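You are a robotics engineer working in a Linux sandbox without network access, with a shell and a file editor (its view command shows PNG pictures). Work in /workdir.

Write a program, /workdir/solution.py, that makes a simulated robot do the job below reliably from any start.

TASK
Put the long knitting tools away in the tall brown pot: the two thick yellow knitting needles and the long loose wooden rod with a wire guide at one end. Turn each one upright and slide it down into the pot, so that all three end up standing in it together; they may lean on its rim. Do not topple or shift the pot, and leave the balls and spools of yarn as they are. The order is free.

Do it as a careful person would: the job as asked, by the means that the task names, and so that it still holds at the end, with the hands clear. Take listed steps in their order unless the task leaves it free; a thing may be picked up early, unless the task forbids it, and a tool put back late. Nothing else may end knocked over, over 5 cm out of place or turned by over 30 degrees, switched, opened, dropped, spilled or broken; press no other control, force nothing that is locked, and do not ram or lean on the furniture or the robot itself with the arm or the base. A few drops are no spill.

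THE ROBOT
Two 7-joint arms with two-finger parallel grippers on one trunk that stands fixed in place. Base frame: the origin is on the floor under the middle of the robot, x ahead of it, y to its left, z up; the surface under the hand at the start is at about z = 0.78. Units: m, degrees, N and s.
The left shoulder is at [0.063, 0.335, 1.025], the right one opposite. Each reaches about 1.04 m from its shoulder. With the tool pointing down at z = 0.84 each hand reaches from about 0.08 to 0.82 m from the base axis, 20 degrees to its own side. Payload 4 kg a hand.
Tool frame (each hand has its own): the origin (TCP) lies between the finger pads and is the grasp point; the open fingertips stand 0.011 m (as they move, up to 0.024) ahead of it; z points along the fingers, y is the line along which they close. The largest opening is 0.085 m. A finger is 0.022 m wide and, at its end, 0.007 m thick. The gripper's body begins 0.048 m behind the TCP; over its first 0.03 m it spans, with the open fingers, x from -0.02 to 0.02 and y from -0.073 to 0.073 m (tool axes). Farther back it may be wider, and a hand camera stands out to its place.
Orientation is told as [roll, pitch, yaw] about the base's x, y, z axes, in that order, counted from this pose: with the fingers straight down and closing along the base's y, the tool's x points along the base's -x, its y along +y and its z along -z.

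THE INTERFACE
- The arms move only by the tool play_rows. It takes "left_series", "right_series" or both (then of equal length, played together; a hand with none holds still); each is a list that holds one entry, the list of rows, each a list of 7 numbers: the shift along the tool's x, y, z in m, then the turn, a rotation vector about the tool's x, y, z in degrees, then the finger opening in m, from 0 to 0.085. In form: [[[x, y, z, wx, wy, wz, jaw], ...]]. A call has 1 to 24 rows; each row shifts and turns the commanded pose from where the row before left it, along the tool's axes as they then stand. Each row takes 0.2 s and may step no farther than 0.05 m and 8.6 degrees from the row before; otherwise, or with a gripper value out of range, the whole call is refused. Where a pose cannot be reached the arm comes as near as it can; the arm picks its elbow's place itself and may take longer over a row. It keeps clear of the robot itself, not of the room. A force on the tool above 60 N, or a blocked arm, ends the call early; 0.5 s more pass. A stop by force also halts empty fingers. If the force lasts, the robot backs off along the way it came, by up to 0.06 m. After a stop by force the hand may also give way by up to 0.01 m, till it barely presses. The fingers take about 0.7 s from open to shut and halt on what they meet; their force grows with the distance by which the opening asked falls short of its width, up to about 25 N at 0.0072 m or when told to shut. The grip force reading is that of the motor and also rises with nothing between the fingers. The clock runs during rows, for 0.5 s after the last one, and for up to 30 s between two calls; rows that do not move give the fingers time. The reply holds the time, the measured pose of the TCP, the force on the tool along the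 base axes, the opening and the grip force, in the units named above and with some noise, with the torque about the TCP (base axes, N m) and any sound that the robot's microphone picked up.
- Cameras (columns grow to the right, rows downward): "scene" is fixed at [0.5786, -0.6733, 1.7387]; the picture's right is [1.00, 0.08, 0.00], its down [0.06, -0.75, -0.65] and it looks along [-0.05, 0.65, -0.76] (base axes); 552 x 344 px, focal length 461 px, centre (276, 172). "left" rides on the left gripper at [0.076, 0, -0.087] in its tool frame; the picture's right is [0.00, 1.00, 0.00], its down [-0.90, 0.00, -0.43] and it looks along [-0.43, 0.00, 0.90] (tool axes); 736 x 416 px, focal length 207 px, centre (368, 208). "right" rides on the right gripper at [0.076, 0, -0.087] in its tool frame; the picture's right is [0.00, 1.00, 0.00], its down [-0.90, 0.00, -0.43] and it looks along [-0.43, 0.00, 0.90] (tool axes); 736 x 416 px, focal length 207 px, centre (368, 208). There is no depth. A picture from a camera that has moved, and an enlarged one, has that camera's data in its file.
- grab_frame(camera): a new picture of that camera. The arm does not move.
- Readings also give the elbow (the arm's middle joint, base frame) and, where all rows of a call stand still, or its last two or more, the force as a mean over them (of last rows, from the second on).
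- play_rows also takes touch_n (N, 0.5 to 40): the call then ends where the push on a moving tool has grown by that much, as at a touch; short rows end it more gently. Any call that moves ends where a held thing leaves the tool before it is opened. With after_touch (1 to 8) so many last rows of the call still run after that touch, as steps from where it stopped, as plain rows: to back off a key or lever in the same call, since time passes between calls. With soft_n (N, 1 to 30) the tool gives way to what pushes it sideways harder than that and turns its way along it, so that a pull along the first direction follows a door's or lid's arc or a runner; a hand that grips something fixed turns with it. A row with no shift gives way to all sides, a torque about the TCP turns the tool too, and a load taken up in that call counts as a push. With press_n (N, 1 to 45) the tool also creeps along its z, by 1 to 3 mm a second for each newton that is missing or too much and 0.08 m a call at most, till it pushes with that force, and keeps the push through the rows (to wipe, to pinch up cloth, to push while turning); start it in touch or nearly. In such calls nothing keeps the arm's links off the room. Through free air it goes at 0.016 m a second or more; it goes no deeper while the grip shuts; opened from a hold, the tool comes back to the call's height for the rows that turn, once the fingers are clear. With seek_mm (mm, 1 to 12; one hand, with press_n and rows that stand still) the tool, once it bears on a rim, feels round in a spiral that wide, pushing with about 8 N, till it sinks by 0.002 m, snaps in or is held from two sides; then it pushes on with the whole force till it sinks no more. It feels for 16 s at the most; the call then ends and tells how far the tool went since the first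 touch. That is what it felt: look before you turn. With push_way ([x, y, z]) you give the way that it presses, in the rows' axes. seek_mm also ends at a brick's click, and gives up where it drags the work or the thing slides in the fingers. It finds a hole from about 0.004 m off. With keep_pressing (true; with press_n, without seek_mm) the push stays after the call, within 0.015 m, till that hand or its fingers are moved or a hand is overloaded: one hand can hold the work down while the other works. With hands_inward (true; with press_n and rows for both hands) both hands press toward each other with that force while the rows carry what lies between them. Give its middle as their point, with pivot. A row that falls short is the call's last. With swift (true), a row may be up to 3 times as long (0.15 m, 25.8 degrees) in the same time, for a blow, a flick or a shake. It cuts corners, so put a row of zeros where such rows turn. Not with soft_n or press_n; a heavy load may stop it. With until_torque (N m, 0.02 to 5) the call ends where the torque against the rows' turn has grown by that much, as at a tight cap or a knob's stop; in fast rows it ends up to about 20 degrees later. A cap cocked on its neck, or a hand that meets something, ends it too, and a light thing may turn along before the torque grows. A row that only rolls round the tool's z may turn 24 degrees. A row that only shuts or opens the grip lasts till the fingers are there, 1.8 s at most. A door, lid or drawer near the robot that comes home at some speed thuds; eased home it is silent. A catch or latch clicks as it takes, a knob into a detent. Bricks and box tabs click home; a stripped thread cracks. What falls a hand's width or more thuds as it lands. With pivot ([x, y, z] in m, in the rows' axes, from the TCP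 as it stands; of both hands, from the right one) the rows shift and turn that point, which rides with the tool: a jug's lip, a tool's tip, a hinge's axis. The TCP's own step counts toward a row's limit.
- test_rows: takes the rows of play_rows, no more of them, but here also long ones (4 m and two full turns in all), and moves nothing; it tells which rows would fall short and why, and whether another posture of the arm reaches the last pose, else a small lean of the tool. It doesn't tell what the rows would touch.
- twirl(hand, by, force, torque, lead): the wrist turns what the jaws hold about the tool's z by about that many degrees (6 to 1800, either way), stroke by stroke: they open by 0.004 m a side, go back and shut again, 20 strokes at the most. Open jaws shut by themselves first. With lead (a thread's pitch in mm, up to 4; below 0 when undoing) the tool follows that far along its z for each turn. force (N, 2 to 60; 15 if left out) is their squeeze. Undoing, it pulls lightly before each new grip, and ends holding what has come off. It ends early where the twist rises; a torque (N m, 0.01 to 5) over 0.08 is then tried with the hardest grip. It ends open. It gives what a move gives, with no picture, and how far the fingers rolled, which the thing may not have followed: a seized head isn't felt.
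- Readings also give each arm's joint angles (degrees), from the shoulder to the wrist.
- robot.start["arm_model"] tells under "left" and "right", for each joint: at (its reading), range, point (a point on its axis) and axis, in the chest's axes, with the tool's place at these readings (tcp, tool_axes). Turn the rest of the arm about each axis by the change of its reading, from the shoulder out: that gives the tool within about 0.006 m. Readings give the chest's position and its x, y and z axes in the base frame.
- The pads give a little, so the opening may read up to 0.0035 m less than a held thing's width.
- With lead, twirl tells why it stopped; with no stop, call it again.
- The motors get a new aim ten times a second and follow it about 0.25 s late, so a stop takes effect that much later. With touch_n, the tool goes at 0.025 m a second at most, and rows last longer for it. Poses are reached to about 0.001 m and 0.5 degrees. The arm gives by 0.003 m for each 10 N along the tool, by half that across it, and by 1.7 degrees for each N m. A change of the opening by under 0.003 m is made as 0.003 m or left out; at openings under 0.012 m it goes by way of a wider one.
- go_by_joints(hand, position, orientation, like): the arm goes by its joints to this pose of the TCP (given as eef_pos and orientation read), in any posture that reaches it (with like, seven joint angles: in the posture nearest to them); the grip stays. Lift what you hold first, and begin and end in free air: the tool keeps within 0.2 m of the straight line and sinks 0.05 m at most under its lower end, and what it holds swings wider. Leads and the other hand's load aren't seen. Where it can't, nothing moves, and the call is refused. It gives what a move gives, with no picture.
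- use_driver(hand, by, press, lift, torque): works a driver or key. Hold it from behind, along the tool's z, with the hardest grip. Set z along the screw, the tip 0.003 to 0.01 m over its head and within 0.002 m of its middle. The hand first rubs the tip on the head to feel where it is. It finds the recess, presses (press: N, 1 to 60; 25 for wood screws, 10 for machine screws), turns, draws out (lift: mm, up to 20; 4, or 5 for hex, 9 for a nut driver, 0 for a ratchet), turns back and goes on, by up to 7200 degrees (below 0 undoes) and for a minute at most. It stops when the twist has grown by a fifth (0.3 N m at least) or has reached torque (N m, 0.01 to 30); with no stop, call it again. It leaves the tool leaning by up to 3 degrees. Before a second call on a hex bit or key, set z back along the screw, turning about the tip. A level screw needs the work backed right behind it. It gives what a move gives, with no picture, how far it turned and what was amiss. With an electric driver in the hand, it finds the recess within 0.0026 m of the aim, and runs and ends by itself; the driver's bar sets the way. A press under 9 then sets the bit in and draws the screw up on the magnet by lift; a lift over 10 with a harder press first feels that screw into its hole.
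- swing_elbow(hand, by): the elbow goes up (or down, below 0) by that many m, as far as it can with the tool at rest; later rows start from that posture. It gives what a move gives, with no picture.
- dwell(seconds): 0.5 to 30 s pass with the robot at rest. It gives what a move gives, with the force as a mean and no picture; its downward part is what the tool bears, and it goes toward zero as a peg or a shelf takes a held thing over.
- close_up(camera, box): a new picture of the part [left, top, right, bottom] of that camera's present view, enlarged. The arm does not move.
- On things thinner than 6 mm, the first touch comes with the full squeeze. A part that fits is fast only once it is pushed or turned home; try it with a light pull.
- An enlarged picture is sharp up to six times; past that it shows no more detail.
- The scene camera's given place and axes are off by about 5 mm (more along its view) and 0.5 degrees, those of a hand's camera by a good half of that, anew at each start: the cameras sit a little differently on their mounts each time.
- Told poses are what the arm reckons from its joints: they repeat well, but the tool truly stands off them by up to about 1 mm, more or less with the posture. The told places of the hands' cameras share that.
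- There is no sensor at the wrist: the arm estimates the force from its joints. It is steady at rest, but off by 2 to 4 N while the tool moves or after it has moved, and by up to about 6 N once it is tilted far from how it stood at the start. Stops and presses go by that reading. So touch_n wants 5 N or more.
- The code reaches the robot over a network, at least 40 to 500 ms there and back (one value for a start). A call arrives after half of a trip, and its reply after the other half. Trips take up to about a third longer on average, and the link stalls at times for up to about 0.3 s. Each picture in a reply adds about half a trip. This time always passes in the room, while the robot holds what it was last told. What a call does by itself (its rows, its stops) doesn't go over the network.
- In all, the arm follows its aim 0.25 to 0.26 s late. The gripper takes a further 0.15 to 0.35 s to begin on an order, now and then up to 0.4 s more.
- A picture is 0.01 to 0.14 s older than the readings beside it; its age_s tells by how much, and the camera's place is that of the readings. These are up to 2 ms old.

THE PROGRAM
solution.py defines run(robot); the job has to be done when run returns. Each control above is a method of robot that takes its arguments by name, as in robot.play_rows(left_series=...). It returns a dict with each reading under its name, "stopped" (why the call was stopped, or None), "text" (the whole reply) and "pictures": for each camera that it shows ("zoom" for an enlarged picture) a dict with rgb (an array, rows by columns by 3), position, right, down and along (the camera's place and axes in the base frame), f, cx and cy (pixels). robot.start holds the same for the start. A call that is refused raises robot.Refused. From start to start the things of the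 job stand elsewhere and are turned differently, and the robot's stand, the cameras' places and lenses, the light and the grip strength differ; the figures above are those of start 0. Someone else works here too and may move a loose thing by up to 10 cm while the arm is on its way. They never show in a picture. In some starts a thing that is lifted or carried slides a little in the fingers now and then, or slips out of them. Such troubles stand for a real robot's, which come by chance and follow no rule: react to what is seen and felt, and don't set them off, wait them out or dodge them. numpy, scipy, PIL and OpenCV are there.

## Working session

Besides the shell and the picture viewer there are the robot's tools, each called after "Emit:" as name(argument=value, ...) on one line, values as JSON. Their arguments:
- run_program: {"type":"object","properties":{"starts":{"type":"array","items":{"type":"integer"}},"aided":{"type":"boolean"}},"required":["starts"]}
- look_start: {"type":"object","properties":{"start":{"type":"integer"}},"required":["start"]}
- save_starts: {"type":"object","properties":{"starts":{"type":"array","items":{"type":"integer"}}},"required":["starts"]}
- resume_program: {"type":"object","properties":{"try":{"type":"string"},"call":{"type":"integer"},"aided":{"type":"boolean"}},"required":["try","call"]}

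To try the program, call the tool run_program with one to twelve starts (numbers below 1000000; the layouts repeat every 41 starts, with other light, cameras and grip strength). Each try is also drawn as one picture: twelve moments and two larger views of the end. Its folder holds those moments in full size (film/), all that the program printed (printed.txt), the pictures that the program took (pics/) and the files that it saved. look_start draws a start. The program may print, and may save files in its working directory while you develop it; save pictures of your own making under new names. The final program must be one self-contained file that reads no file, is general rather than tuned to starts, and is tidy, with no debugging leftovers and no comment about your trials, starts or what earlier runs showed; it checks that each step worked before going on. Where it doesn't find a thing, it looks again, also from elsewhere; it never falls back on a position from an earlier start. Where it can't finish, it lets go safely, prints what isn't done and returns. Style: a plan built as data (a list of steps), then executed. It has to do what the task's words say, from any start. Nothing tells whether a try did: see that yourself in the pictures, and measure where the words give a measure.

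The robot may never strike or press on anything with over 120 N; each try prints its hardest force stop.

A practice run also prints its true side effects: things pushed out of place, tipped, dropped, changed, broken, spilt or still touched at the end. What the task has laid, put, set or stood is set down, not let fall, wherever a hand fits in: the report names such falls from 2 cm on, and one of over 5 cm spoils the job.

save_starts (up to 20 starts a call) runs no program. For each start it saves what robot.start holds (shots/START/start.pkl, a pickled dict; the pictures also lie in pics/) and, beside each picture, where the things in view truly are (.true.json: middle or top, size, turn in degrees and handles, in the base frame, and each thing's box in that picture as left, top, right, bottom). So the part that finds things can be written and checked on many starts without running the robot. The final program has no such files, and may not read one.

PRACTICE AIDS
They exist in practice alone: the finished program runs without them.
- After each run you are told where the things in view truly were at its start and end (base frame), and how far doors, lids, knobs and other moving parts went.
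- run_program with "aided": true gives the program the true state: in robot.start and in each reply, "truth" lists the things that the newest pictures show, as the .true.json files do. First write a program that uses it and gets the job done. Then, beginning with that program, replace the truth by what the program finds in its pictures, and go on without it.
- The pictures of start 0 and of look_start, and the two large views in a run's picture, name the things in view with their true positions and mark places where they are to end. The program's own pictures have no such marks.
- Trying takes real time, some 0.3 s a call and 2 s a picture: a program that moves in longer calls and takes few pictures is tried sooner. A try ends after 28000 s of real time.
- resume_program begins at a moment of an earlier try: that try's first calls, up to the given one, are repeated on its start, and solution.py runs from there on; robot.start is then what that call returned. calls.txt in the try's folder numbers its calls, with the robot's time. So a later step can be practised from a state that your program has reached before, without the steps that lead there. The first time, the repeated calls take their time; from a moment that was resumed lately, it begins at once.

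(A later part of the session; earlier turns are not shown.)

View /workdir/v/a.png

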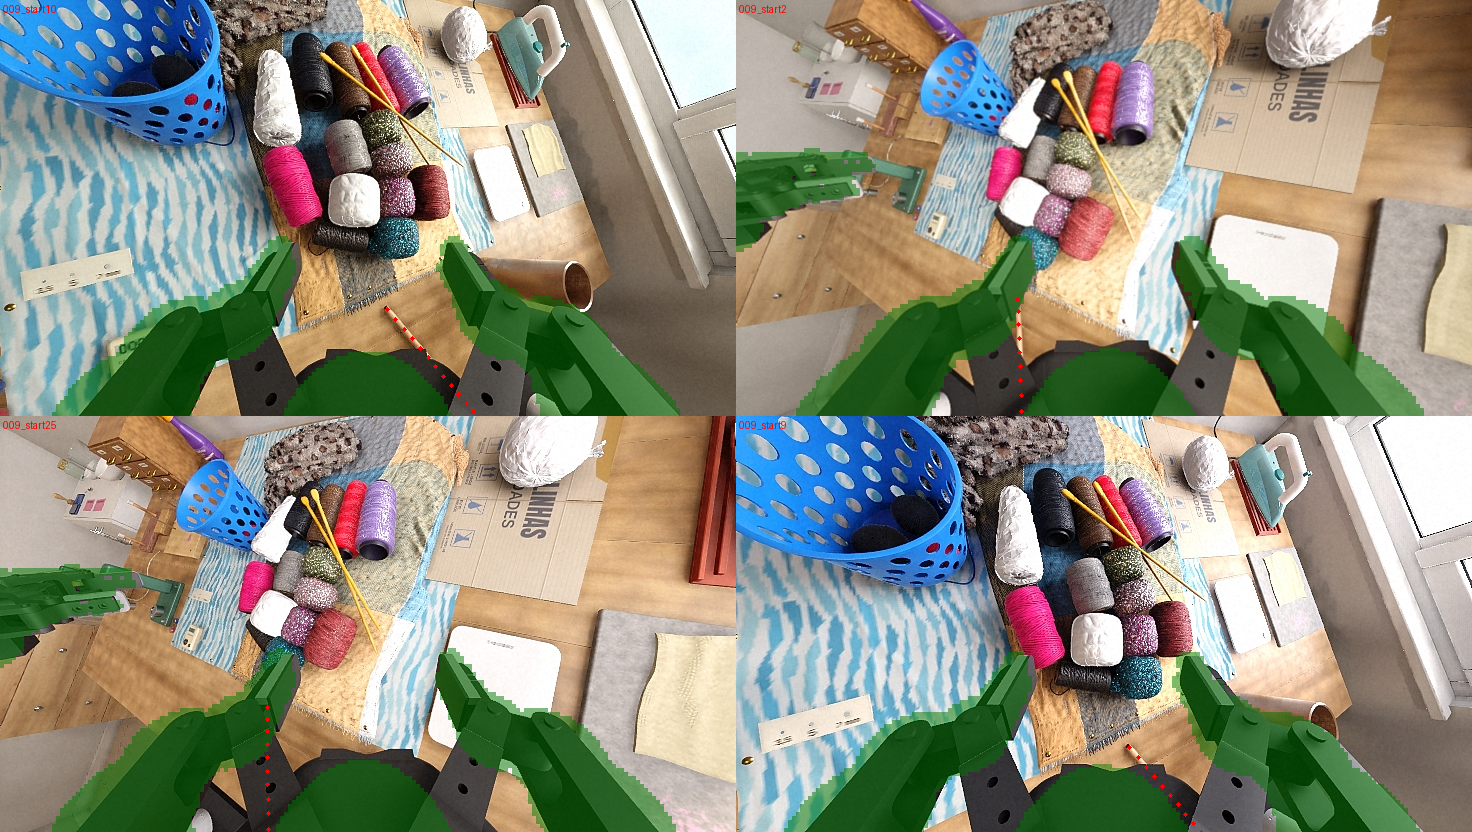

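```bash
cd /workdir && ls && cat mk.sh && wc -l src/* && cat src/a_head.py src/b_geom.py
```

```text
__pycache__
ed.py
kin0.py
lib0.py
mk.sh
mm.py
mont.py
off.py
pics
runs
shots
solution.py
src
src_bak1
start0
sv.py
t1.py
t10.py
t11.py
t12.py
t13.py
t14.py
t15.py
t16.py
t17.py
t18.py
t19.py
t2.py
t20.py
t21.py
t22.py
t23.py
t24.py
t3.py
t4.py
t5.py
t6.py
t7.py
t8.py
t9.py
tl.py
v
#!/bin/bash
# usage: mk.sh [patch.py] -> development build
cd /workdir; cat src/[a-h]_*.py src/z_dev.py $1 > solution.py; python3 -c "import ast;ast.parse(open('/workdir/solution.py').read())" && wc -l solution.py
   83 src/a_head.py
  118 src/b_geom.py
  164 src/c_arm.py
  149 src/d_view.py
  364 src/e_find.py
  182 src/f_body.py
  162 src/g_plan.py
  394 src/h_job.py
   20 src/z_collect.py
   32 src/z_dev.py
 1668 total
"""Stand the two knitting needles and the wooden rod in the tall pot.

One hand takes a tool near one end, turns it upright and lowers it to the floor of the pot, while the
other hand's camera measures the pot and how the tool sits in the fingers. All places come from the
hand cameras; every move is checked first against a sphere model of the arms.
"""
import contextlib
import functools
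import itertools
import warnings
from dataclasses import dataclass, replace

import cv2
import numpy as np
from scipy.optimize import least_squares
from scipy.spatial import cKDTree
from scipy.spatial.transform import Rotation

HANDS = ("left", "right")
UP = np.array([0.0, 0.0, 1.0])
TOOL_AT_REST = np.diag([-1.0, 1.0, -1.0])
CAMERA_PLACE = np.array([0.076, 0.0, -0.087])
CAMERA_PITCH = 25.6
PARKED = (-12, 0, 0, 75, 0, 70)  # joint angles that keep an arm at its own side
OPEN = 0.085
FINGERTIP = 0.024
STEREO = 0.05  # the step between pictures that are taken in a row
NEAR = 0.06  # how far before a grasp the hand takes its last look
TILTS = (0, 12, 25, 35, 45)  # of the hand towards the foot of the tool that it holds
HOVER = 0.055  # how far a carried tool's foot waits over the rim

TABLE = 0.78
CLUTTER = TABLE + 0.11
POT_OUTER, POT_INNER = 0.045, 0.041
POT_FLOOR, POT_RIM = TABLE + 0.005, TABLE + 0.2
POINT = 0.016  # a needle's point is too thin to show, and comes on top of its length


@dataclass(frozen=True)
class Look:
    """How a tool shows in pictures. `tints` are mixes of log red, green and blue in which it stands out by about 1
    from what is beside it; `hues` are such mixes, each with the least value that the tool's own colour has in it."""
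    tints: tuple
    hues: tuple


@dataclass(frozen=True)
class Kind:
    """A sort of long tool."""
    name: str
    count: int
    length: float
    radius: float
    knob: float  # its largest radius at the end that goes into the pot
    guide: float  # the reach of the wires at its other end
    opening: float  # of the fingers, before and after the grip
    holds: tuple  # distances of possible grips from its top
    least: float  # the score from which it counts as seen
    lying: Look
    upright: Look

    def look(self, direction):
        return self.upright if abs(direction[2]) > 0.7 else self.lying


NEEDLE = Kind("knitting needle", count=2, length=0.385, radius=0.0035, knob=0.007, guide=0.0, opening=0.03,
              holds=(0.03, 0.05, 0.07, 0.09, 0.11, 0.135), least=0.15,
              lying=Look(tints=((0.5, 2.5, -3),), hues=((-1, 2, -1, 0.27), (1, -1, 0, 0.03))),
              upright=Look(tints=((0.5, 2.5, -3), (2, 0.5, -3)),
                           hues=((-1, 2, -1, 0.1), (1, -1, 0, 0.03), (1, 0, -1, 0.5))))
ROD = Kind("wooden rod", count=1, length=0.32, radius=0.007, knob=0.007, guide=0.056, opening=0.04,
           holds=(0.04, 0.05, 0.06), least=0.3,
           lying=Look(tints=((0.5, -10.5, 11.5), (1, 1, 1), (3.5, 0.5, -2.5)),
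                      hues=((-1, 2, -1, -0.1), (1, -2, 1, -0.15), (1, 0, -1, 0.05), (-1, 0, 1, -1), (0.5, 0, 0, 2.1))),
           upright=Look(tints=((0.5, -10.5, 11.5), (1, 1, 1), (4, 0, -4), (3, -5, 0)),
                        hues=((-1, 2, -1, -0.18), (1, -2, 1, -0.12), (1, 0, -1, 0.2), (-1, 0, 1, -1.1), (0.5, 0, 0, 2))))
KINDS = (NEEDLE, ROD)  # in the order of the work: the rod's wires would be in the needles' way


class Setback(Exception):
    """A step did not work out."""


# ---------------------------------------------------------------- geometry

def norm(v):
    return np.linalg.norm(v, axis=-1)


def unit(v):
    v = np.asarray(v, float)
    return v / (norm(v)[..., None] + 1e-12)


def lack(value, wanted):
    return np.clip(wanted - value, 0, None)


def level(v):
    return np.asarray(v) * (1.0, 1.0, 0.0)


def heading(degrees):
    angle = np.radians(degrees)
    return np.stack([np.cos(angle), np.sin(angle), np.zeros_like(angle)], -1)


def turn(axis, degrees):
    return Rotation.from_rotvec(unit(axis) * np.radians(degrees)).as_matrix()


def frame(z, x_hint):
    """Axes (as columns) with the given z and with x as near to the hint as can be."""
    y, z = np.broadcast_arrays(unit(np.cross(z, x_hint)), unit(z))
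    return np.stack([np.cross(y, z), y, z], -1)


def between(a, b, spacing):
    return np.linspace(a, b, int(norm(np.subtract(b, a)) / spacing) + 2)


def sheet(centre, u, v, half_u, half_v, step):
    """A grid of points on a plane."""
    a, b = np.meshgrid(np.arange(-half_u, half_u, step), np.arange(-half_v, half_v, step))
    return np.asarray(centre) + a[..., None] * u + b[..., None] * v


def poses_between(start, end, step=0.045, degrees=8.0):
    """Evenly spaced poses on the straight way from one pose to another, without the first."""
    (p0, r0), (p1, r1) = start, end
    swing = Rotation.from_matrix(r0.T @ r1).as_rotvec()
    count = int(max(norm(p1 - p0) / step, np.degrees(norm(swing)) / degrees)) + 1
    return [(p0 + s * (p1 - p0), r0 @ Rotation.from_rotvec(s * swing).as_matrix())
            for s in np.arange(1, count + 1) / count]


@dataclass(eq=False)
class Stick:
    """A long tool as a line from the end that goes into the pot to the other."""
    kind: Kind
    foot: np.ndarray
    top: np.ndarray

    @property
    def axis(self):
        return unit(self.top - self.foot)

    @property
    def middle(self):
        return (self.top + self.foot) / 2

    def reversed(self):
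        return Stick(self.kind, self.top, self.foot)

    def moved(self, shift, axes=np.eye(3)):
        return Stick(self.kind, axes @ self.foot + shift, axes @ self.top + shift)

    def towards(self, direction):
        return self if self.axis @ direction > 0 else self.reversed()

    def slid(self, place, along):
        """The whole tool on the same line, with the point nearest to a place that far from its foot."""
        foot = self.foot + ((place - self.foot) @ self.axis - along) * self.axis
        return Stick(self.kind, foot, foot + self.kind.length * self.axis)

    def seen_from(self, position, axes):
        return self.moved(-axes.T @ position, axes.T)

    def at_height(self, z):
        return self.foot + self.axis * (z - self.foot[2]) / self.axis[2]

    def distance(self, points):
        along = np.clip((points - self.foot) @ self.axis, 0, norm(self.top - self.foot))
        return norm(points - self.foot - along[..., None] * self.axis)

    def offset(self, other):
        """How far the other's ends lie from this one's."""
        return min(norm(self.foot - o.foot) + norm(self.top - o.top) for o in (other, other.reversed())) / 2

    def runs_along(self, other):
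        """Whether the other is this very tool, or a mere part of its picture."""
        gaps = self.distance(np.linspace(other.foot, other.top, 11))
        return np.mean(gaps < (0.01 if other.kind == self.kind else 0.035)) > 0.7

    def lies_under(self, other):
        mine, theirs = between(self.foot, self.top, 0.003), between(other.foot, other.top, 0.003)
        gaps = norm(level(mine[:, None] - theirs))
        here, there = np.unravel_index(gaps.argmin(), gaps.shape)
        return gaps[here, there] < 0.012 and theirs[there, 2] > mine[here, 2]

    def spheres(self, spacing=0.008):
        """Rows of x, y, z, radius; the wire guide counts as a disc, since its roll is not known."""
        rows = [(*p, self.kind.radius) for p in between(self.foot, self.top + POINT * self.axis, spacing)]
        rows.append((*(self.foot + self.kind.knob * self.axis), self.kind.knob))
        if self.kind.guide:
            across = frame(self.axis, (0.31, 0.59, 0.74))
            for share, spoke in itertools.product((0.5, 1.0), heading(np.arange(0, 360, 30))):
                rows.append((*(self.top + share * self.kind.guide * across @ spoke), 0.01))
        return np.array(rows)
```

```bash
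cd /workdir && cat src/c_arm.py src/d_view.py
```

```text
# ---------------------------------------------------------------- the arms

def hand_spheres(jaw):
    """The hand at a finger opening, as rows of x, y, z, radius in the tool frame."""
    tip = FINGERTIP - 0.057 + np.sqrt(0.057 ** 2 - (jaw / 2 - 0.006) ** 2)
    rows = [(0, 0, z, 0.04) for z in (-0.125, -0.16, -0.195, -0.23)]
    rows += [(0, 0, -0.27, 0.048), (0.084, 0, -0.104, 0.02), (0.055, 0, -0.118, 0.012),
             (-0.044, 0, -0.104, 0.024), (0, 0, -0.07, 0.022)]
    for side in (-1, 1):
        rows += [(0.06, side * 0.026, -0.158, 0.027), (0, side * 0.022, -0.088, 0.023)]
        rows += [(x, side * (jaw / 2 + 0.005), tip - back, 0.005)
                 for x in (-0.007, 0.007) for back in (0.004, 0.014, 0.026)]
        knuckle = np.array([0, side * (0.055 + 0.12 * jaw), -0.066 - 0.27 * jaw])
        joint = np.array([0, side * (0.021 + 0.55 * jaw), tip - 0.05])
        rows += [(*p, 0.013) for p in np.linspace(knuckle, joint, 4)]
        rows.append((0, side * (jaw / 2 + 0.009), tip - 0.04, 0.012))
        rows += [(x, *p, 0.009) for x in (-0.008, 0.008)
                 for p in np.linspace((side * 0.014, -0.075), (side * (jaw / 2 + 0.006), tip - 0.045), 4)]
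    return np.array(rows)


def carried(spheres, positions, axes):
    """Spheres given in the tool frame, placed at one tool pose or at many."""
    centres = np.asarray(positions)[..., None, :] + spheres[:, :3] @ np.swapaxes(axes, -1, -2)
    return np.concatenate([centres, np.broadcast_to(spheres[:, 3:], (*centres.shape[:-1], 1))], -1)


class Arm:
    """Kinematics of one arm, for many postures (rows of joint angles in degrees) at once."""
    UPPER, FORE = 7, 7

    def __init__(self, start, hand):
        model = start["arm_model"][hand]
        chest, chest_axes = np.array(start["chest position"]), np.array(start["chest axes"])
        self.zero = np.array(model["at"])
        self.low, self.high = np.array(model["range"]).T
        self.points = np.array(model["point"]) @ chest_axes + chest
        self.axes = unit(np.array(model["axis"]) @ chest_axes)
        self.tcp = np.array(model["tcp"]) @ chest_axes + chest
        self.tool = Rotation.from_matrix((np.array(model["tool_axes"]) @ chest_axes).T).as_matrix()
        self.shoulder, elbow, wrist = self.points[1::2]
        self.span, self.hand_length = norm(elbow - self.shoulder) + norm(wrist - elbow), norm(self.tcp - wrist)

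    def may_reach(self, positions, axes):
        return norm(positions - self.hand_length * axes[..., 2] - self.shoulder) < self.span

    def forward(self, q):
        """Tool positions, tool axes, joint places and joint axes."""
        q = np.atleast_2d(q)
        rot, shift = np.tile(np.eye(3), (len(q), 1, 1)), np.zeros((len(q), 3))
        places, axes = [], []
        for point, axis, angle in zip(self.points, self.axes, np.radians(q - self.zero).T):
            places.append(rot @ point + shift)
            axes.append(rot @ axis)
            rot = rot @ Rotation.from_rotvec(angle[:, None] * axis).as_matrix()
            shift = places[-1] - rot @ point
        return rot @ self.tcp + shift, rot @ self.tool, np.stack(places, 1), np.stack(axes, 1)

    def solve(self, positions, axes, q, rounds=40):
        """Least-motion postures from q to the tool poses, and whether they reach them."""
        q = np.array(np.atleast_2d(q), float)
        for _ in range(rounds):
            tcp, tool, places, joint_axes = self.forward(q)
            swing = Rotation.from_matrix(axes @ np.swapaxes(tool, 1, 2)).as_rotvec()
            error = np.concatenate([positions - tcp, 0.3 * swing], 1)
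            rates = np.concatenate([np.cross(joint_axes, tcp[:, None] - places), 0.3 * joint_axes], 2)
            damped = np.swapaxes(rates, 1, 2) @ rates + 4e-4 * np.eye(6)
            step = np.degrees(rates @ np.linalg.solve(damped, error[..., None]))[..., 0]
            step *= np.minimum(1, 25 / (np.abs(step).max(1, keepdims=True) + 1e-9))
            q = np.clip(q + step, self.low + 4, self.high - 4)
        return q, norm(error) < 0.002

    def postures(self, positions, axes, now):
        """Several postures for each tool pose: the pose's index and the joint angles."""
        positions, axes = np.reshape(positions, (-1, 3)), np.reshape(axes, (-1, 3, 3))
        seeds = [now] + [(a, 25, b, 80, c, 60, d) for a, b, c in ((0, 0, 0), (50, 40, -50), (-40, -40, 50))
                         for d in (-90, 90)]
        index = np.repeat(np.arange(len(positions)), len(seeds))
        q, reached = self.solve(positions[index], axes[index], np.tile(seeds, (len(positions), 1)))
        return index[reached], q[reached]

    def follow(self, q, poses):
        """The postures that rows through these tool poses lead to, and whether they go smoothly."""
        trail, smooth = [np.atleast_2d(q)], True
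        for position, axes in poses:
            q, reached = self.solve(position, axes, trail[-1], rounds=6)
            smooth = smooth & reached & (np.abs(q - trail[-1]).max(1) < 25)
            trail.append(q)
        return np.stack(trail, 1), smooth

    def strain(self, q):
        """A cost that grows near joint limits, a straight wrist or elbow, and for a low elbow."""
        shape, q = q.shape[:-1], q.reshape(-1, 7)
        room = np.minimum(q - self.low, self.high - q)
        near = np.clip(1 - room / 25, 0, 1) ** 2
        straight = np.clip(1 - np.abs(q[:, [3, 5]]) / 35, 0, 1) ** 2
        places = self.forward(q)[2]
        reach = unit(places[:, 5] - places[:, 1])
        elbow = unit(np.cross(np.cross(reach, places[:, 3] - places[:, 1]), reach))
        sideways = np.abs(np.sum(elbow * unit(np.cross(UP, reach)), 1))
        low = np.clip((self.shoulder[2] + 0.15 - places[:, 3, 2]) / 0.15, 0, None)
        return (near.sum(1) + straight.sum(1) + 0.5 * sideways ** 2 + low).reshape(shape)

    def spheres(self, q, tool_spheres):
        """Upper arm, forearm and whatever rides on the tool, for each posture."""
        tcp, tool, places, _ = self.forward(q)
        upper = np.linspace(places[:, 1], places[:, 3], self.UPPER, axis=1)
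        fore = np.linspace(places[:, 3], places[:, 5], self.FORE, axis=1)
        links = np.concatenate([upper, fore], 1)
        links = np.concatenate([links, np.full((*links.shape[:2], 1), 0.058)], 2)
        return np.concatenate([links, carried(tool_spheres, tcp, tool)], 1)


class Obstacles:
    """Spheres to keep away from, above a floor; the clutter is taken to rise towards the bench's far corners."""

    def __init__(self, spheres, floor, far=0.08):
        self.floor, self.far = floor, far
        self.groups = [(cKDTree(spheres[spheres[:, 3] == r, :3]), r) for r in np.unique(spheres[:, 3])]

    def gaps(self, spheres):
        """The free distance around each sphere."""
        centres, radii = spheres[..., :3], spheres[..., 3]
        corner = np.minimum(centres[..., 0] - 0.7, np.abs(centres[..., 1]) - 0.25)
        nearest = centres[..., 2] - self.floor - (self.floor >= CLUTTER) * np.clip(corner + 0.05, 0, 0.1)
        for tree, radius in self.groups:
            nearest = np.minimum(nearest, tree.query(centres, distance_upper_bound=self.far + radii.max(initial=0) + radius)[0] - radius)
        return np.minimum(nearest - radii, self.far)

    def arm_gap(self, arm, q, tool_spheres):
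        """The least free distance for each posture, also from the arm's own links and the bench's sides."""
        body = arm.spheres(q.reshape(-1, 7), tool_spheres)
        own = np.concatenate([body[:, :arm.UPPER], body[:, :1] - (0, 0, 0.1, 0), body[:, :1] - (0, 0, 0.2, 0)], 1)
        tool = body[:, arm.UPPER + arm.FORE:]
        folded = norm(own[:, :, None, :3] - tool[:, None, :, :3]) - own[:, :, None, 3] - tool[:, None, :, 3]
        sides = 0.6 - np.abs(body[..., 1]) - body[..., 3] + np.clip(0.3 - body[..., 0], 0, None)
        return np.minimum.reduce([self.gaps(body).min(1), folded.min((1, 2)), sides.min(1)]).reshape(q.shape[:-1])


def joint_way(arm, start, goal, gap_of, margin=0.04):
    """Postures that lead from start to goal in straight pieces which keep the margin, or None."""
    need = min(margin, *(gap_of(np.array([start, goal])) - 0.004))

    def clear(a, b):
        return gap_of(between(a, b, 4.0)).min() >= need

    if clear(start, goal):
        return [goal]
    dice = np.random.default_rng(0)
    vias = start + dice.uniform(0, 1, (900, 1)) * (goal - start) + dice.normal(0, 1, (900, 7)) * dice.uniform(5, 45, (900, 1))
    vias = np.clip(vias, arm.low + 10, arm.high - 10)
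    vias = vias[gap_of(vias) >= need + 0.005]
    vias = vias[np.argsort(norm(vias - start) + norm(vias - goal))][:150]
    first, last = [], []
    for via in vias:
        from_start, to_goal = clear(start, via), clear(via, goal)
        if from_start and to_goal:
            return [via, goal]
        first += [via] * bool(from_start)
        last += [via] * bool(to_goal)
    pairs = sorted(itertools.product(first, last), key=lambda pair: norm(pair[0] - pair[1]))
    return next(([a, b, goal] for a, b in pairs[:60] if clear(a, b)), None)


# ---------------------------------------------------------------- pictures

class View:
    """A picture with its camera. `mount` is the correction that all pictures of that camera share."""
    COARSE = 4

    def __init__(self, picture, camera, mount, body):
        self.rgb = np.asarray(picture["rgb"])
        self.camera, self.mount = camera, mount
        self.f, self.centre = picture["f"], np.array([picture["cx"], picture["cy"]]) - 0.5
        self.told_position = np.array(picture["position"])
        self.told_axes = Rotation.from_matrix(np.array([picture[k] for k in ("right", "down", "along")]).T).as_matrix()
        self.size = np.array(self.rgb.shape[1::-1])
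        self.logs = np.log(self.rgb.astype(np.float32) + 14)
        self.robot_range = self._range_to(body)
        self.pot = None

    def _range_to(self, spheres):
        """How far each (coarse) pixel looks before it meets the robot."""
        columns, rows = (np.arange(self.COARSE / 2, n + self.COARSE / 2, self.COARSE) for n in self.size)
        rays = self.rays(np.stack(np.meshgrid(columns, rows), -1)) @ self.told_axes.T
        return range_to_spheres(self.told_position, rays, spheres)

    def pose(self, mount=None):
        mount = self.mount if mount is None else mount
        return (self.told_position + self.told_axes @ mount[:3],
                self.told_axes @ Rotation.from_rotvec(mount[3:]).as_matrix())

    @property
    def position(self):
        return self.pose()[0]

    def rays(self, pixels):
        """Directions in the camera's own axes."""
        return unit(np.concatenate([(pixels - self.centre) / self.f, np.ones_like(pixels[..., :1])], -1))

    def project(self, points):
        position, axes = self.pose()
        local = (points - position) @ axes
        return self.centre + self.f * local[..., :2] / np.maximum(local[..., 2:], 1e-4)

    def sees(self, points):
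        pixels = self.project(points)
        inside = np.all((pixels > 1) & (pixels < self.size - 2), -1)
        cell = (np.clip(pixels, 0, self.size - 1) // self.COARSE).astype(int)
        free = inside & (self.robot_range[cell[..., 1], cell[..., 0]] > norm(points - self.position))
        return free if self.pot is None else free & ~self._behind_pot(points)

    def _behind_pot(self, points):
        eye, sight = self.position, points - self.position
        square = np.sum(level(sight) ** 2, -1) + 1e-9
        nearest = sight @ level(self.pot - eye) / square
        chord = nearest ** 2 - (norm(level(self.pot - eye)) ** 2 - POT_OUTER ** 2) / square
        enter, leave = (nearest + side * np.sqrt(np.abs(chord)) for side in (-1, 1))
        walled = [(share > 0) & (share < 1) & (eye[2] + share * sight[..., 2] < POT_RIM - 0.002) for share in (enter, leave)]
        return (chord > 0) & (walled[0] | walled[1] | (enter < 1) & (leave > 1) & (points[..., 2] < POT_RIM - 0.05))

    def sample(self, image, points):
        """The image's values at a two-dimensional array of points."""
        pixels = np.clip(self.project(points), -10, 5000).astype(np.float32)
        return cv2.remap(image, pixels, None, cv2.INTER_LINEAR, borderMode=cv2.BORDER_REPLICATE)


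def range_to_spheres(origin, rays, spheres):
    """The distance along each ray to the first sphere; spheres that touch the origin do not count."""
    offsets = (spheres[:, :3] - origin).astype(np.float32)
    beyond = norm(offsets) > spheres[:, 3] + 0.012
    offsets, radii = offsets[beyond], spheres[beyond, 3].astype(np.float32) + 0.002
    along = rays.astype(np.float32) @ offsets.T
    hit = (along > 0) & (along ** 2 > norm(offsets) ** 2 - radii ** 2)
    return np.where(hit, along - radii, np.inf).min(-1)


def in_camera(points, mount):
    """Where points of the tool frame fall in that hand's picture, as slopes from its axis."""
    axes = turn((0, 1, 0), -CAMERA_PITCH) @ turn(UP, 90)
    local = (points - CAMERA_PLACE - axes @ mount[:3]) @ axes @ Rotation.from_rotvec(mount[3:]).as_matrix()
    return local[..., :2] / local[..., 2:]


class Calibration:
    """Finds how the hand cameras sit on their mounts, from the open fingertips and from what pictures share."""
    SPREAD = np.array([0.003, 0.003, 0.006] + [np.radians(0.4)] * 3)
    PAD_OUTLINE = np.array([(10.5, 48.2, 10), (10.5, 42.2, 10), (-10.5, 42.2, 10), (-10.5, 42.2, -10)]) / 1000

    def __init__(self):
        self.mounts = {hand: np.zeros(6) for hand in HANDS}
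        self.known, self.pairs = [], []

    def add(self, view):
        free = cv2.erode(np.isinf(view.robot_range).astype(np.uint8), np.ones((5, 5), np.uint8))
        free = cv2.resize(free, tuple(view.size), interpolation=cv2.INTER_NEAREST)
        finder = cv2.SIFT_create(1500, contrastThreshold=0.02, enable_precise_upscale=True)
        spots, marks = finder.detectAndCompute(cv2.cvtColor(view.rgb, cv2.COLOR_RGB2GRAY), free)
        if len(spots) < 20:
            return
        rays = view.rays(np.array([spot.pt for spot in spots]))
        for other, other_rays, other_marks in self.known:
            if norm(view.position - other.position) < 0.04:
                continue
            matches = np.array([(a.queryIdx, a.trainIdx) for a, b in cv2.BFMatcher().knnMatch(marks, other_marks, 2)
                                if a.distance < 0.75 * b.distance], int).reshape(-1, 2)
            pair = (view, rays[matches[:, 0]], other, other_rays[matches[:, 1]])
            fitting = np.flatnonzero(np.abs(self._misses(pair, self.mounts)) < 0.035)
            if len(fitting) >= 12:
                chosen = np.random.default_rng(0).permutation(fitting)[:60]
                self.pairs.append((view, pair[1][chosen], other, pair[3][chosen]))
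        self.known.append((view, rays, marks))

    @staticmethod
    def _misses(pair, mounts):
        """The angles by which matched rays miss each other."""
        view, rays, other, other_rays = pair
        (p0, a0), (p1, a1) = view.pose(mounts[view.camera]), other.pose(mounts[other.camera])
        n0, n1 = np.cross(p1 - p0, rays @ a0.T), np.cross(p1 - p0, other_rays @ a1.T)
        return np.sum(n0 * (other_rays @ a1.T), 1) / np.sqrt(norm(n0) ** 2 + norm(n1) ** 2 + 1e-12)

    def _fingertips(self):
        """For each finger: its hand, its outline, and where the middle of that lies in the mean picture."""
        shifts = sheet((0, 0), (1, 0), (0, 1), 14, 14, 0.25).reshape(-1, 1, 2)
        for hand, side in itertools.product(HANDS, (-1, 1)):
            views = [view for view, _, _ in self.known if view.camera == hand]
            if not views:
                continue
            grey = np.mean([view.rgb.mean(-1) for view in views], 0).astype(np.float32)
            outline = self.PAD_OUTLINE * (1, side, 1)
            corners = in_camera(outline, self.mounts[hand]) * views[0].f + views[0].centre
            points = np.linspace(corners[:-1], corners[1:], 12, axis=1)[:, 2:-2].reshape(-1, 2)
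            outward = np.repeat(side * unit(np.diff(corners, axis=0))[:, ::-1] * (-1, 1), 8, 0)
            outer, inner = (cv2.remap(grey, np.float32(points + shifts + s * outward), None, cv2.INTER_CUBIC) for s in (1, -1))
            shift = shifts[np.argmax(np.tanh((outer - inner) / 60).sum(1)), 0]
            yield hand, outline, (corners.mean(0) + shift - views[0].centre) / views[0].f

    def solve(self):
        """Fits the mounts; matches that disagree count less and less, the fingertips always in full."""
        def misses(x):
            mounts = dict(zip(HANDS, x.reshape(2, 6) * self.SPREAD))
            matched = np.concatenate([np.zeros(0)] + [self._misses(pair, mounts) / 0.003 for pair in self.pairs])
            fingers = [(in_camera(outline, mounts[hand]).mean(0) - seen) / (0.0005, 0.002)
                       for hand, outline, seen in fingertips]
            return np.concatenate([x, 1.5 * matched / (1 + matched ** 2) ** softness, *fingers])

        x = np.concatenate([self.mounts[hand] / self.SPREAD for hand in HANDS])
        for softness in (0.25, 0.42):
            fingertips = list(self._fingertips())
            x = least_squares(misses, x, max_nfev=20).x
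            for hand, mount in zip(HANDS, x.reshape(2, 6) * self.SPREAD):
                self.mounts[hand][:] = mount
```

```bash
cd /workdir && cat src/e_find.py
```

```text
# ---------------------------------------------------------------- finding the long tools

def best_run(values):
    """The slice with the largest sum."""
    total = np.concatenate([[0], np.cumsum(values)])
    end = int(np.argmax(total - np.minimum.accumulate(total)))
    return slice(int(np.argmin(total[:end + 1])), end)


def steady_solution(rows, misses):
    """The x near 0 for which rows @ x is near the misses, with little regard for the rows that disagree."""
    weights = np.ones(len(rows))
    for _ in range(8):
        x = np.linalg.solve(rows.T * weights @ rows + np.eye(rows.shape[1]), rows.T * weights @ misses)
        weights = 1 / (1 + (rows @ x - misses) ** 2)
    return x


def hue_fit(look, logs):
    """1 for colours that a tool can have, fading to 0 for others."""
    hues = np.float32(look.hues)
    return np.clip(1 + (logs @ hues[:, :3].T - hues[:, 3]).min(-1) / 0.18, 0, 1)


def ridge_points(image, usable):
    """Middles of bright lines some four pixels wide: places, normal angles and weights."""
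    image = cv2.GaussianBlur(image, (0, 0), 0.9)
    soft = cv2.GaussianBlur(image, (0, 0), 1.5)
    xx, yy, xy = (cv2.Sobel(soft, -1, *order) for order in ((2, 0), (0, 2), (1, 1)))
    xx_wide, yy_wide, xy_wide = (cv2.GaussianBlur(part, (0, 0), 0.8) for part in (xx, yy, xy))
    angle = 0.5 * np.arctan2(-2 * xy_wide, yy_wide - xx_wide)
    bend = np.hypot(xx - yy, 2 * xy) - xx - yy
    grid = np.indices(image.shape, np.float32)[::-1].transpose(1, 2, 0)
    normal = np.stack([np.cos(angle), np.sin(angle)], -1)

    def beside(source, distance):
        return np.maximum(*(cv2.remap(source, grid + s * distance * normal, None, cv2.INTER_LINEAR) for s in (-1, 1)))

    contrast = image - beside(image, 4.0)
    chosen = usable & (contrast > 0.2) & (bend >= beside(bend, 1.0))
    return grid[chosen], angle[chosen], np.minimum(contrast[chosen], 1)


def straight_runs(places, angles, weights, shortest, count):
    """The strongest straight stretches among ridge points, as pairs of end points."""
    bins = (np.round(np.degrees(angles) * 2).astype(int)[:, None] + np.arange(-14, 15)) % 360
    theta = np.radians(bins / 2)
    cells = bins * 4000 + np.round(places[:, :1] * np.cos(theta) + places[:, 1:] * np.sin(theta)).astype(int) + 2000
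    keys, cells = np.unique(cells, return_inverse=True)
    cells, weights, runs = cells.reshape(bins.shape), weights.copy(), []
    for _ in range(count if len(places) else 0):
        votes = np.bincount(cells.ravel(), np.repeat(weights, bins.shape[1]))
        key = keys[np.argmax(np.convolve(votes, (0.6, 1, 0.6), "same"))]
        normal = heading(key // 4000 / 2)[:2]
        along = np.array([-normal[1], normal[0]])
        near = np.flatnonzero((np.abs(places @ normal - (key % 4000 - 2000)) < 1.3) & (weights > 0)
                              & (np.abs(np.sin(angles - np.radians(key // 4000 / 2))) < 0.25))
        if len(near) < 5:
            break
        steps = np.round(places[near] @ along).astype(int)
        steps -= steps.min()
        run = best_run(np.minimum(np.bincount(steps, weights[near]), 1.5) - 0.2)
        members = places[near[(steps >= run.start) & (steps < run.stop)]]
        weights[near] = 0
        if run.stop - run.start > shortest:
            middle = members.mean(0)
            direction = np.linalg.svd(members - middle, full_matrices=False)[2][0]
            spread = (members - middle) @ direction
            runs.append(middle + np.outer([spread.min(), spread.max()], direction))
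    return runs


def lines_on(view, kind, plane, count=8):
    """Lines that look like this kind of tool, as they fall on a plane (centre, two axes, two half sizes)."""
    grid, look = sheet(*plane, 0.55 * kind.radius), kind.look(plane[2])
    usable = cv2.erode(view.sees(grid).astype(np.uint8), np.ones((5, 5), np.uint8)) > 0
    logs, step_u, step_v = view.sample(view.logs, grid), grid[0, 1] - grid[0, 0], grid[1, 0] - grid[0, 0]
    usable &= hue_fit(look, cv2.blur(logs, (3, 3))) > 0.3
    return [grid[0, 0] + run[:, :1] * step_u + run[:, 1:] * step_v for tint in np.float32(look.tints)
            for run in straight_runs(*ridge_points(logs @ tint, usable), 0.05 / norm(step_u), count)]


def crossed(view, line, other_view, other_line):
    """The stretch in space that two cameras' lines have in common, or None."""
    sights = [(v.position, unit(ends - v.position)) for v, ends in ((view, line), (other_view, other_line))]
    normals = np.array([unit(np.cross(*rays)) for _, rays in sights])
    axis = np.cross(*normals)
    if norm(axis) < 0.12:
        return None
    spans = []
    for (eye, rays), (other_eye, _), normal in zip(sights, sights[::-1], normals[::-1]):
        ranges = (other_eye - eye) @ normal / (rays @ normal)
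        if ranges.min() < 0.05:
            return None
        spans.append(eye + ranges[:, None] * rays)
    ends, axis = np.vstack(spans), unit(axis)
    along = ends @ axis
    shared = min(along[:2].max(), along[2:].max()) - max(along[:2].min(), along[2:].min())
    return ends[np.argsort(along)[1:3]] if shared > 0.04 else None


def contrasts(view, kind, points, axis, offsets=(0.0,), wider=0.0):
    """How much a line stands out from both its sides, at points along it and at offsets across it."""
    look, sight = kind.look(axis), points - view.position
    across = unit(np.cross(axis, sight))[:, None]
    grid = points[:, None] + across * np.asarray(offsets)[:, None]
    side = across * (kind.radius + wider + 0.001 + 1.8 * norm(sight) / view.f)[:, None, None]
    left, core_a, core_b, right = (cv2.blur(view.sample(view.logs, grid + shift), (1, 3))
                                   for shift in (-side, -0.4 * kind.radius * across, 0.4 * kind.radius * across, side))
    core, tints = (core_a + core_b) / 2, np.float32(look.tints).T
    return np.minimum((core - left) @ tints, (core - right) @ tints).max(-1) * hue_fit(look, core)


def apart_from(view, points, radius, others):
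    """Which points do not run into other tools in this picture."""
    rays, apart = unit(points - view.position), np.ones(len(points), bool)
    for stick in others:
        spots = between(stick.foot, stick.top, 0.003) - view.position
        angles = np.sqrt(np.clip(2 - 2 * rays @ unit(spots).T, 0, None))
        apart &= (angles - (radius + stick.kind.radius) / norm(spots)).min(1) > 1.5 / view.f
    return apart


def evidence(views, kind, points, others=(), wider=0.0):
    """For points on a line: how much the pictures show a tool there, and how well they can tell (both 0 to 1)."""
    total, count = np.zeros(len(points)), np.zeros(len(points))
    for view in views:
        seen = view.sees(points)
        if seen.any():
            seen &= apart_from(view, points, kind.radius, others)
            shown = contrasts(view, kind, points, unit(points[-1] - points[0]), (-0.0015, 0, 0.0015), wider).max(1)
            weight = seen * np.minimum(kind.radius * view.f / norm(points - view.position), 2) ** 2
            total, count = total + weight * np.clip(2 * shown - 0.3, 0, 1), count + weight
    return total / np.maximum(count, 1e-6), np.minimum(count / 3, 1)


def placed(views, stick, others, play):
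    """The tool slid along its line to where it is seen best, and a score that is high if it is seen to end there."""
    step, kind, beyond = 0.003, stick.kind, 20
    size, spare = round(kind.length / step) + 1, round(play / step)
    reach = np.arange(size + 2 * (spare + beyond))
    points = stick.middle + np.outer((reach - reach.mean()) * step, stick.axis)
    shown, weight = evidence(views, kind, points, others, wider=kind.knob - kind.radius)
    gains = np.convolve(((shown - 0.35) * weight)[beyond:-beyond], np.ones(size), "valid")
    gains -= 0.002 * np.abs(np.arange(len(gains)) - spare)
    best = np.flatnonzero(gains > gains.max() - 0.15)
    first = best[len(best) // 2] + beyond
    inside, before, after = (np.sum(shown[a:b] * weight[a:b]) / (np.sum(weight[a:b]) + 0.1 * (b - a)) for a, b in (
        (first, first + size), (first - beyond, first - 4), (first + size + 4, first + size + beyond)))
    return Stick(kind, points[first], points[first + size - 1]), inside - 0.7 * max(before, after)


def fitted(views, stick, others=(), reach=0.006, slack=np.eye(3) * 0.01):
    """The tool's line drawn onto the middle of what the pictures show; `slack` is how far its ends may go."""
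    for _ in range(3):
        shares = np.linspace(0.02, 0.98, 100)
        points, offsets = stick.foot + np.outer(shares, stick.top - stick.foot), np.linspace(-reach, reach, 25)
        rows, misses = [], []
        for view in views:
            seen = (view.sees(points) & apart_from(view, points, stick.kind.radius, others)).reshape(-1, 4).all(1)
            strips = contrasts(view, stick.kind, points, stick.axis, offsets).reshape(-1, 4, len(offsets)).mean(1)
            for block in np.flatnonzero(seen & (strips.max(1) > 0.25)):
                strip, share = strips[block], shares[4 * block:4 * block + 4].mean()
                peak = best_run(strip - 0.6 * strip.max())
                sight = stick.foot + share * (stick.top - stick.foot) - view.position
                trust = min(strip.max(), 1) / (0.0004 + 0.3 * norm(sight) / view.f)
                across = unit(np.cross(stick.axis, sight)) @ slack
                rows.append(trust * np.concatenate([(1 - share) * across, share * across]))
                misses.append(trust * np.average(offsets[peak], weights=strip[peak] - 0.6 * strip.max()))
        if len(rows) < 4:
            break
        shift = steady_solution(np.array(rows), np.array(misses))
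        stick = Stick(stick.kind, stick.foot + slack @ shift[:3], stick.top + slack @ shift[3:])
        reach = max(0.7 * reach, 1.2 * stick.kind.radius)
    return stick


def find_sticks(views, kind, wanted, others, hints, plane_for, settled, play):
    """Up to `wanted` tools of a kind that several pictures agree on. `settled` turns a line into a tool where one
    can be, else into None; `play` is how far along its line that tool may still be off."""
    def rated(stick, known):
        stick = settled(fitted(views, stick, known))
        return placed(views, stick, known, min(play, 0.06)) if stick else (None, 0)

    lines = [(view, line) for view in views for line in lines_on(view, kind, plane_for(view))]
    spans = [crossed(*a, *b) for a, b in itertools.combinations(lines, 2) if a[0] is not b[0]]
    guesses = [Stick(kind, *span) for span in spans if span is not None]
    guesses += [fitted(views, hint, others, 0.012) for hint in hints]
    guesses = [placed(views, guess, (), play) for guess in map(settled, guesses) if guess]
    guesses = [guess for guess, _ in sorted(guesses, key=lambda guess: -guess[1])]
    found = []
    while len(found) <= wanted:
        known = [*others, *found]
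        fresh = [guess for guess in guesses if not any(stick.runs_along(guess) for stick in known)]
        fresh = sorted(fresh[:40], key=lambda guess: -placed(views, guess, known, 0.03)[1])[:4]
        stick, score = max((rated(guess, known) for guess in fresh), key=lambda r: r[1], default=(None, 0))
        if score < kind.least:
            break
        found.append(stick)
    while found:
        scores = []
        for index, old in enumerate(found):
            stick, score = rated(old, [*others, *found[:index], *found[index + 1:]])
            found[index] = stick or old
            scores.append(score)
        LOG(kind.name, "guesses", len(guesses), "scores", np.round(scores, 2))  # DEV
        if len(found) <= wanted and min(scores) >= kind.least:
            break
        del found[np.argmin(scores)]
    return found


def point_mark(view, stick, patch):
    """About 1 if the yellow at the needle's top is slim like its point, about 0 if it is wide like its knob."""
    shaft, yellow = np.linspace(stick.top, stick.foot, 60), np.float32(NEEDLE.lying.hues[0][:3])
    colours = view.sample(view.logs, shaft[view.sees(shaft), None])
    share = patch[4:13, 7:24] @ yellow / max(np.percentile(colours @ yellow, 80), 0.3)
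    return 1 - 1.5 * np.clip((share - 0.5) / 0.3, 0, 1).mean()


def cap_mark(view, stick, patch):
    """About 1 if the rod's top has a spot that is bluer than its surroundings and paler than the wood."""
    shaft, patch = np.linspace(stick.top, stick.foot, 60), cv2.blur(patch, (3, 3))
    colours = view.sample(view.logs, shaft[view.sees(shaft), None])
    blue, warmth = patch[..., 2], patch[8, 10:28, 0] - patch[8, 10:28, 2]
    spot = blue[8, 10:28] - np.maximum.reduce([blue[1, 10:28], blue[15, 10:28], blue[8, 20:38]])
    return np.clip(3 * np.minimum(spot, 2 * (np.median(colours[..., 0] - colours[..., 2]) - warmth)).max(), 0, 1)


def top_mark(views, stick):
    """How much the tool's top looks as a top should, from 0 to 1; a half if it is not in view."""
    marks, weights = [0.5], [1e-6]
    for view in views:
        if view.sees(stick.top + np.outer((-0.03, 0, 0.012), stick.axis)).all():
            across = unit(np.cross(stick.axis, stick.top - view.position))
            patch = view.sample(view.logs, sheet(stick.top, stick.axis, across, 0.044, 0.017, 0.002))
            marks.append((cap_mark if stick.kind is ROD else point_mark)(view, stick, patch))
            weights.append((view.f / norm(stick.top - view.position)) ** 2)
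    return np.average(marks, weights=weights)


def footed(views, stick, margin=0.0):
    """The tool, turned round if its foot looks more like a top than its top does, by a margin."""
    LOG("marks", round(top_mark(views, stick), 2), round(top_mark(views, stick.reversed()), 2))  # DEV
    return stick.reversed() if top_mark(views, stick.reversed()) > top_mark(views, stick) + margin else stick


BENCH = ((0.62, 0.0, TABLE + 0.03), heading(0), heading(90), 0.55, 0.6)


def facing(centre, half_width, half_height):
    """For each view, the upright plane through a place that faces its camera."""
    return lambda view: (centre, unit(np.cross(UP, centre - view.position)), UP, half_width, half_height)


def find_lying(views, kind, wanted, others, hints=(), plane=BENCH):
    def settled(stick):
        low, high = sorted((stick.foot[2], stick.top[2]))
        return stick if TABLE - 0.015 < low < CLUTTER and high < POT_RIM + 0.06 and abs(stick.axis[2]) < 0.7 else None

    return find_sticks(views, kind, wanted, others, hints, lambda view: plane, settled, 0.3)


def find_on_bench(views, kind, wanted, others):
    """Lying tools, foot first. Wooden edges look much like the rod, so that has to show its cap."""
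    found = [footed(views, stick) for stick in find_lying(views, kind, wanted + 2 * (kind is ROD), others)]
    return [stick for stick in found if kind is NEEDLE or top_mark(views, stick) > 0.55][:wanted]


def find_standing(views, kind, wanted, others, hints, pot):
    def settled(line):
        if abs(line.axis[2]) < 0.87:
            return None
        foot, mouth = line.at_height(POT_FLOOR), line.at_height(POT_RIM)
        inside = norm(level(mouth - pot)) < POT_INNER + 0.005 and norm(level(foot - pot)) < POT_INNER + 0.015
        return line.towards(UP).slid(foot, 0) if inside else None

    plane_for = facing(pot + (POT_RIM + 0.08) * UP, 0.17, 0.14)
    return find_sticks(views, kind, wanted, others, hints, plane_for, settled, 0.03)


def find_held(views, expected, pads, others):
    def settled(line):
        stick = line.towards(expected.axis).slid(pads, (pads - expected.foot) @ expected.axis)
        return stick if stick.axis @ expected.axis > 0.7 and stick.distance(pads) < 0.03 else None

    found = find_sticks(views, expected.kind, 1, others, [expected], facing(expected.middle, 0.3, 0.25), settled, 0.045)
    return found[0] if found else None


# ---------------------------------------------------------------- finding the pot and the things around

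def find_pot(views, centre=BENCH[0], half=0.55):
    """The place of the pot's axis, found by its dark mouth with a light rim, or None."""
    step = 0.002
    grid = sheet(level(centre) + POT_RIM * UP, heading(0), heading(90), half, half, step)
    total, count = np.zeros(grid.shape[:2]), np.zeros(grid.shape[:2])
    for view in views:
        logs, seen = cv2.blur(view.sample(view.logs, grid), (2, 2)), view.sees(grid)
        light, brown = logs[..., 1], logs[..., 0] > logs[..., 2]
        for spoke in heading(np.arange(0, 360, 15))[:, :2]:
            inner, outer = (np.round(-r * spoke[::-1] / step).astype(int) for r in (0.035, 0.043))
            both = np.roll(seen, inner, (0, 1)) & np.roll(seen, outer, (0, 1))
            rise = np.roll(light, outer, (0, 1)) - np.roll(light, inner, (0, 1))
            total += both * np.roll(brown, inner, (0, 1)) * np.clip(rise / 0.3, -1, 1)
            count += both
    score = (total / (count + 8))[24:-24, 24:-24]
    LOG("pot score", score.max())  # DEV
    if score.max() < 0.5:
        return None
    return rim_fitted(views, level(grid[24:-24, 24:-24].reshape(-1, 3)[np.argmax(score)]))


def rim_fitted(views, pot):
    """The pot's place drawn onto the inner edge of its rim."""
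    spokes, radii = heading(np.arange(0, 360, 5)), np.linspace(0.033, 0.047, 29)
    rim, slack = pot + POT_RIM * UP, np.array([0.01, 0.01, 0.0005, 0.01])
    for _ in range(3):
        rows, misses = [], []
        for view in views:
            grid = rim + spokes[:, None] * radii[:, None]
            rise = cv2.GaussianBlur(np.gradient(view.sample(view.logs[..., 1], grid), axis=1), (5, 1), 0)
            sight = unit(grid[:, 14] - view.position)
            sharp = np.hypot(sight[:, 2], np.cross(sight, spokes)[:, 2]) * np.abs(sight[:, 2]) ** 0.5
            for i in np.flatnonzero(view.sees(grid).all(1) & (rise.max(1) > 0.012)):
                peak = best_run(rise[i] - 0.6 * rise[i].max())
                trust = sharp[i] / (0.0003 + 0.4 * norm(rim - view.position) / view.f)
                rows.append(trust * slack * (*spokes[i, :2], -(sight[i] @ spokes[i]) / sight[i, 2], 1))
                misses.append(trust * (radii[peak].mean() - 0.039))
        if len(rows) < 20:
            return None
        rim = rim + (slack * steady_solution(np.array(rows), np.array(misses)))[:3]
    return level(rim)


def stereo_points(first, second, sticks):
    """The surface points that two pictures, taken side by side, agree on, without those of the given tools."""
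    if (second.position - first.position) @ first.told_axes[:, 0] < 0:
        first, second = second, first
    base = second.position - first.position
    axes = frame(np.cross(base, first.told_axes[:, 1]), base)
    pixels = np.indices(first.size[::-1])[::-1].transpose(1, 2, 0)
    rays = first.rays(pixels.astype(float))
    rays = rays / rays[..., 2:] @ axes.T
    matcher = cv2.StereoSGBM_create(0, 96, 5, P1=600, P2=2400, disp12MaxDiff=1, uniquenessRatio=12,
                                    speckleWindowSize=120, speckleRange=1)
    shifts = matcher.compute(*(view.sample(view.rgb, view.position + rays) for view in (first, second))) / 16
    points = first.position + rays[shifts > 8] * (first.f * norm(base) / shifts[shifts > 8])[:, None]
    points = points[first.sees(points) & second.sees(points) & (points[:, 2] > TABLE - 0.02)]
    points = points[np.unique(np.round(points / 0.003), axis=0, return_index=True)[1]]
    return points[apart_from(first, points, 0.004, sticks) & apart_from(second, points, 0.004, sticks)]


def surface_near(views, spot, sticks):
    """The things around a spot as tiny spheres, from three pictures in a row; two pairs have to agree."""
    clouds = [stereo_points(a, b, sticks) for a, b in zip(views, views[1:])]
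    clouds = [cloud[norm(cloud - spot) < 0.25] for cloud in clouds]
    kept = [np.zeros((0, 3))]
    for cloud, check, blind in zip(clouds, clouds[::-1], (views[2], views[0])):
        if len(cloud) and len(check):
            confirmed = cKDTree(check).query(cloud)[0] < 0.008
            kept.append(cloud[confirmed | (~blind.sees(cloud) & (cloud[:, 2] < CLUTTER))])
    return np.pad(np.vstack(kept), ((0, 0), (0, 1)))
```

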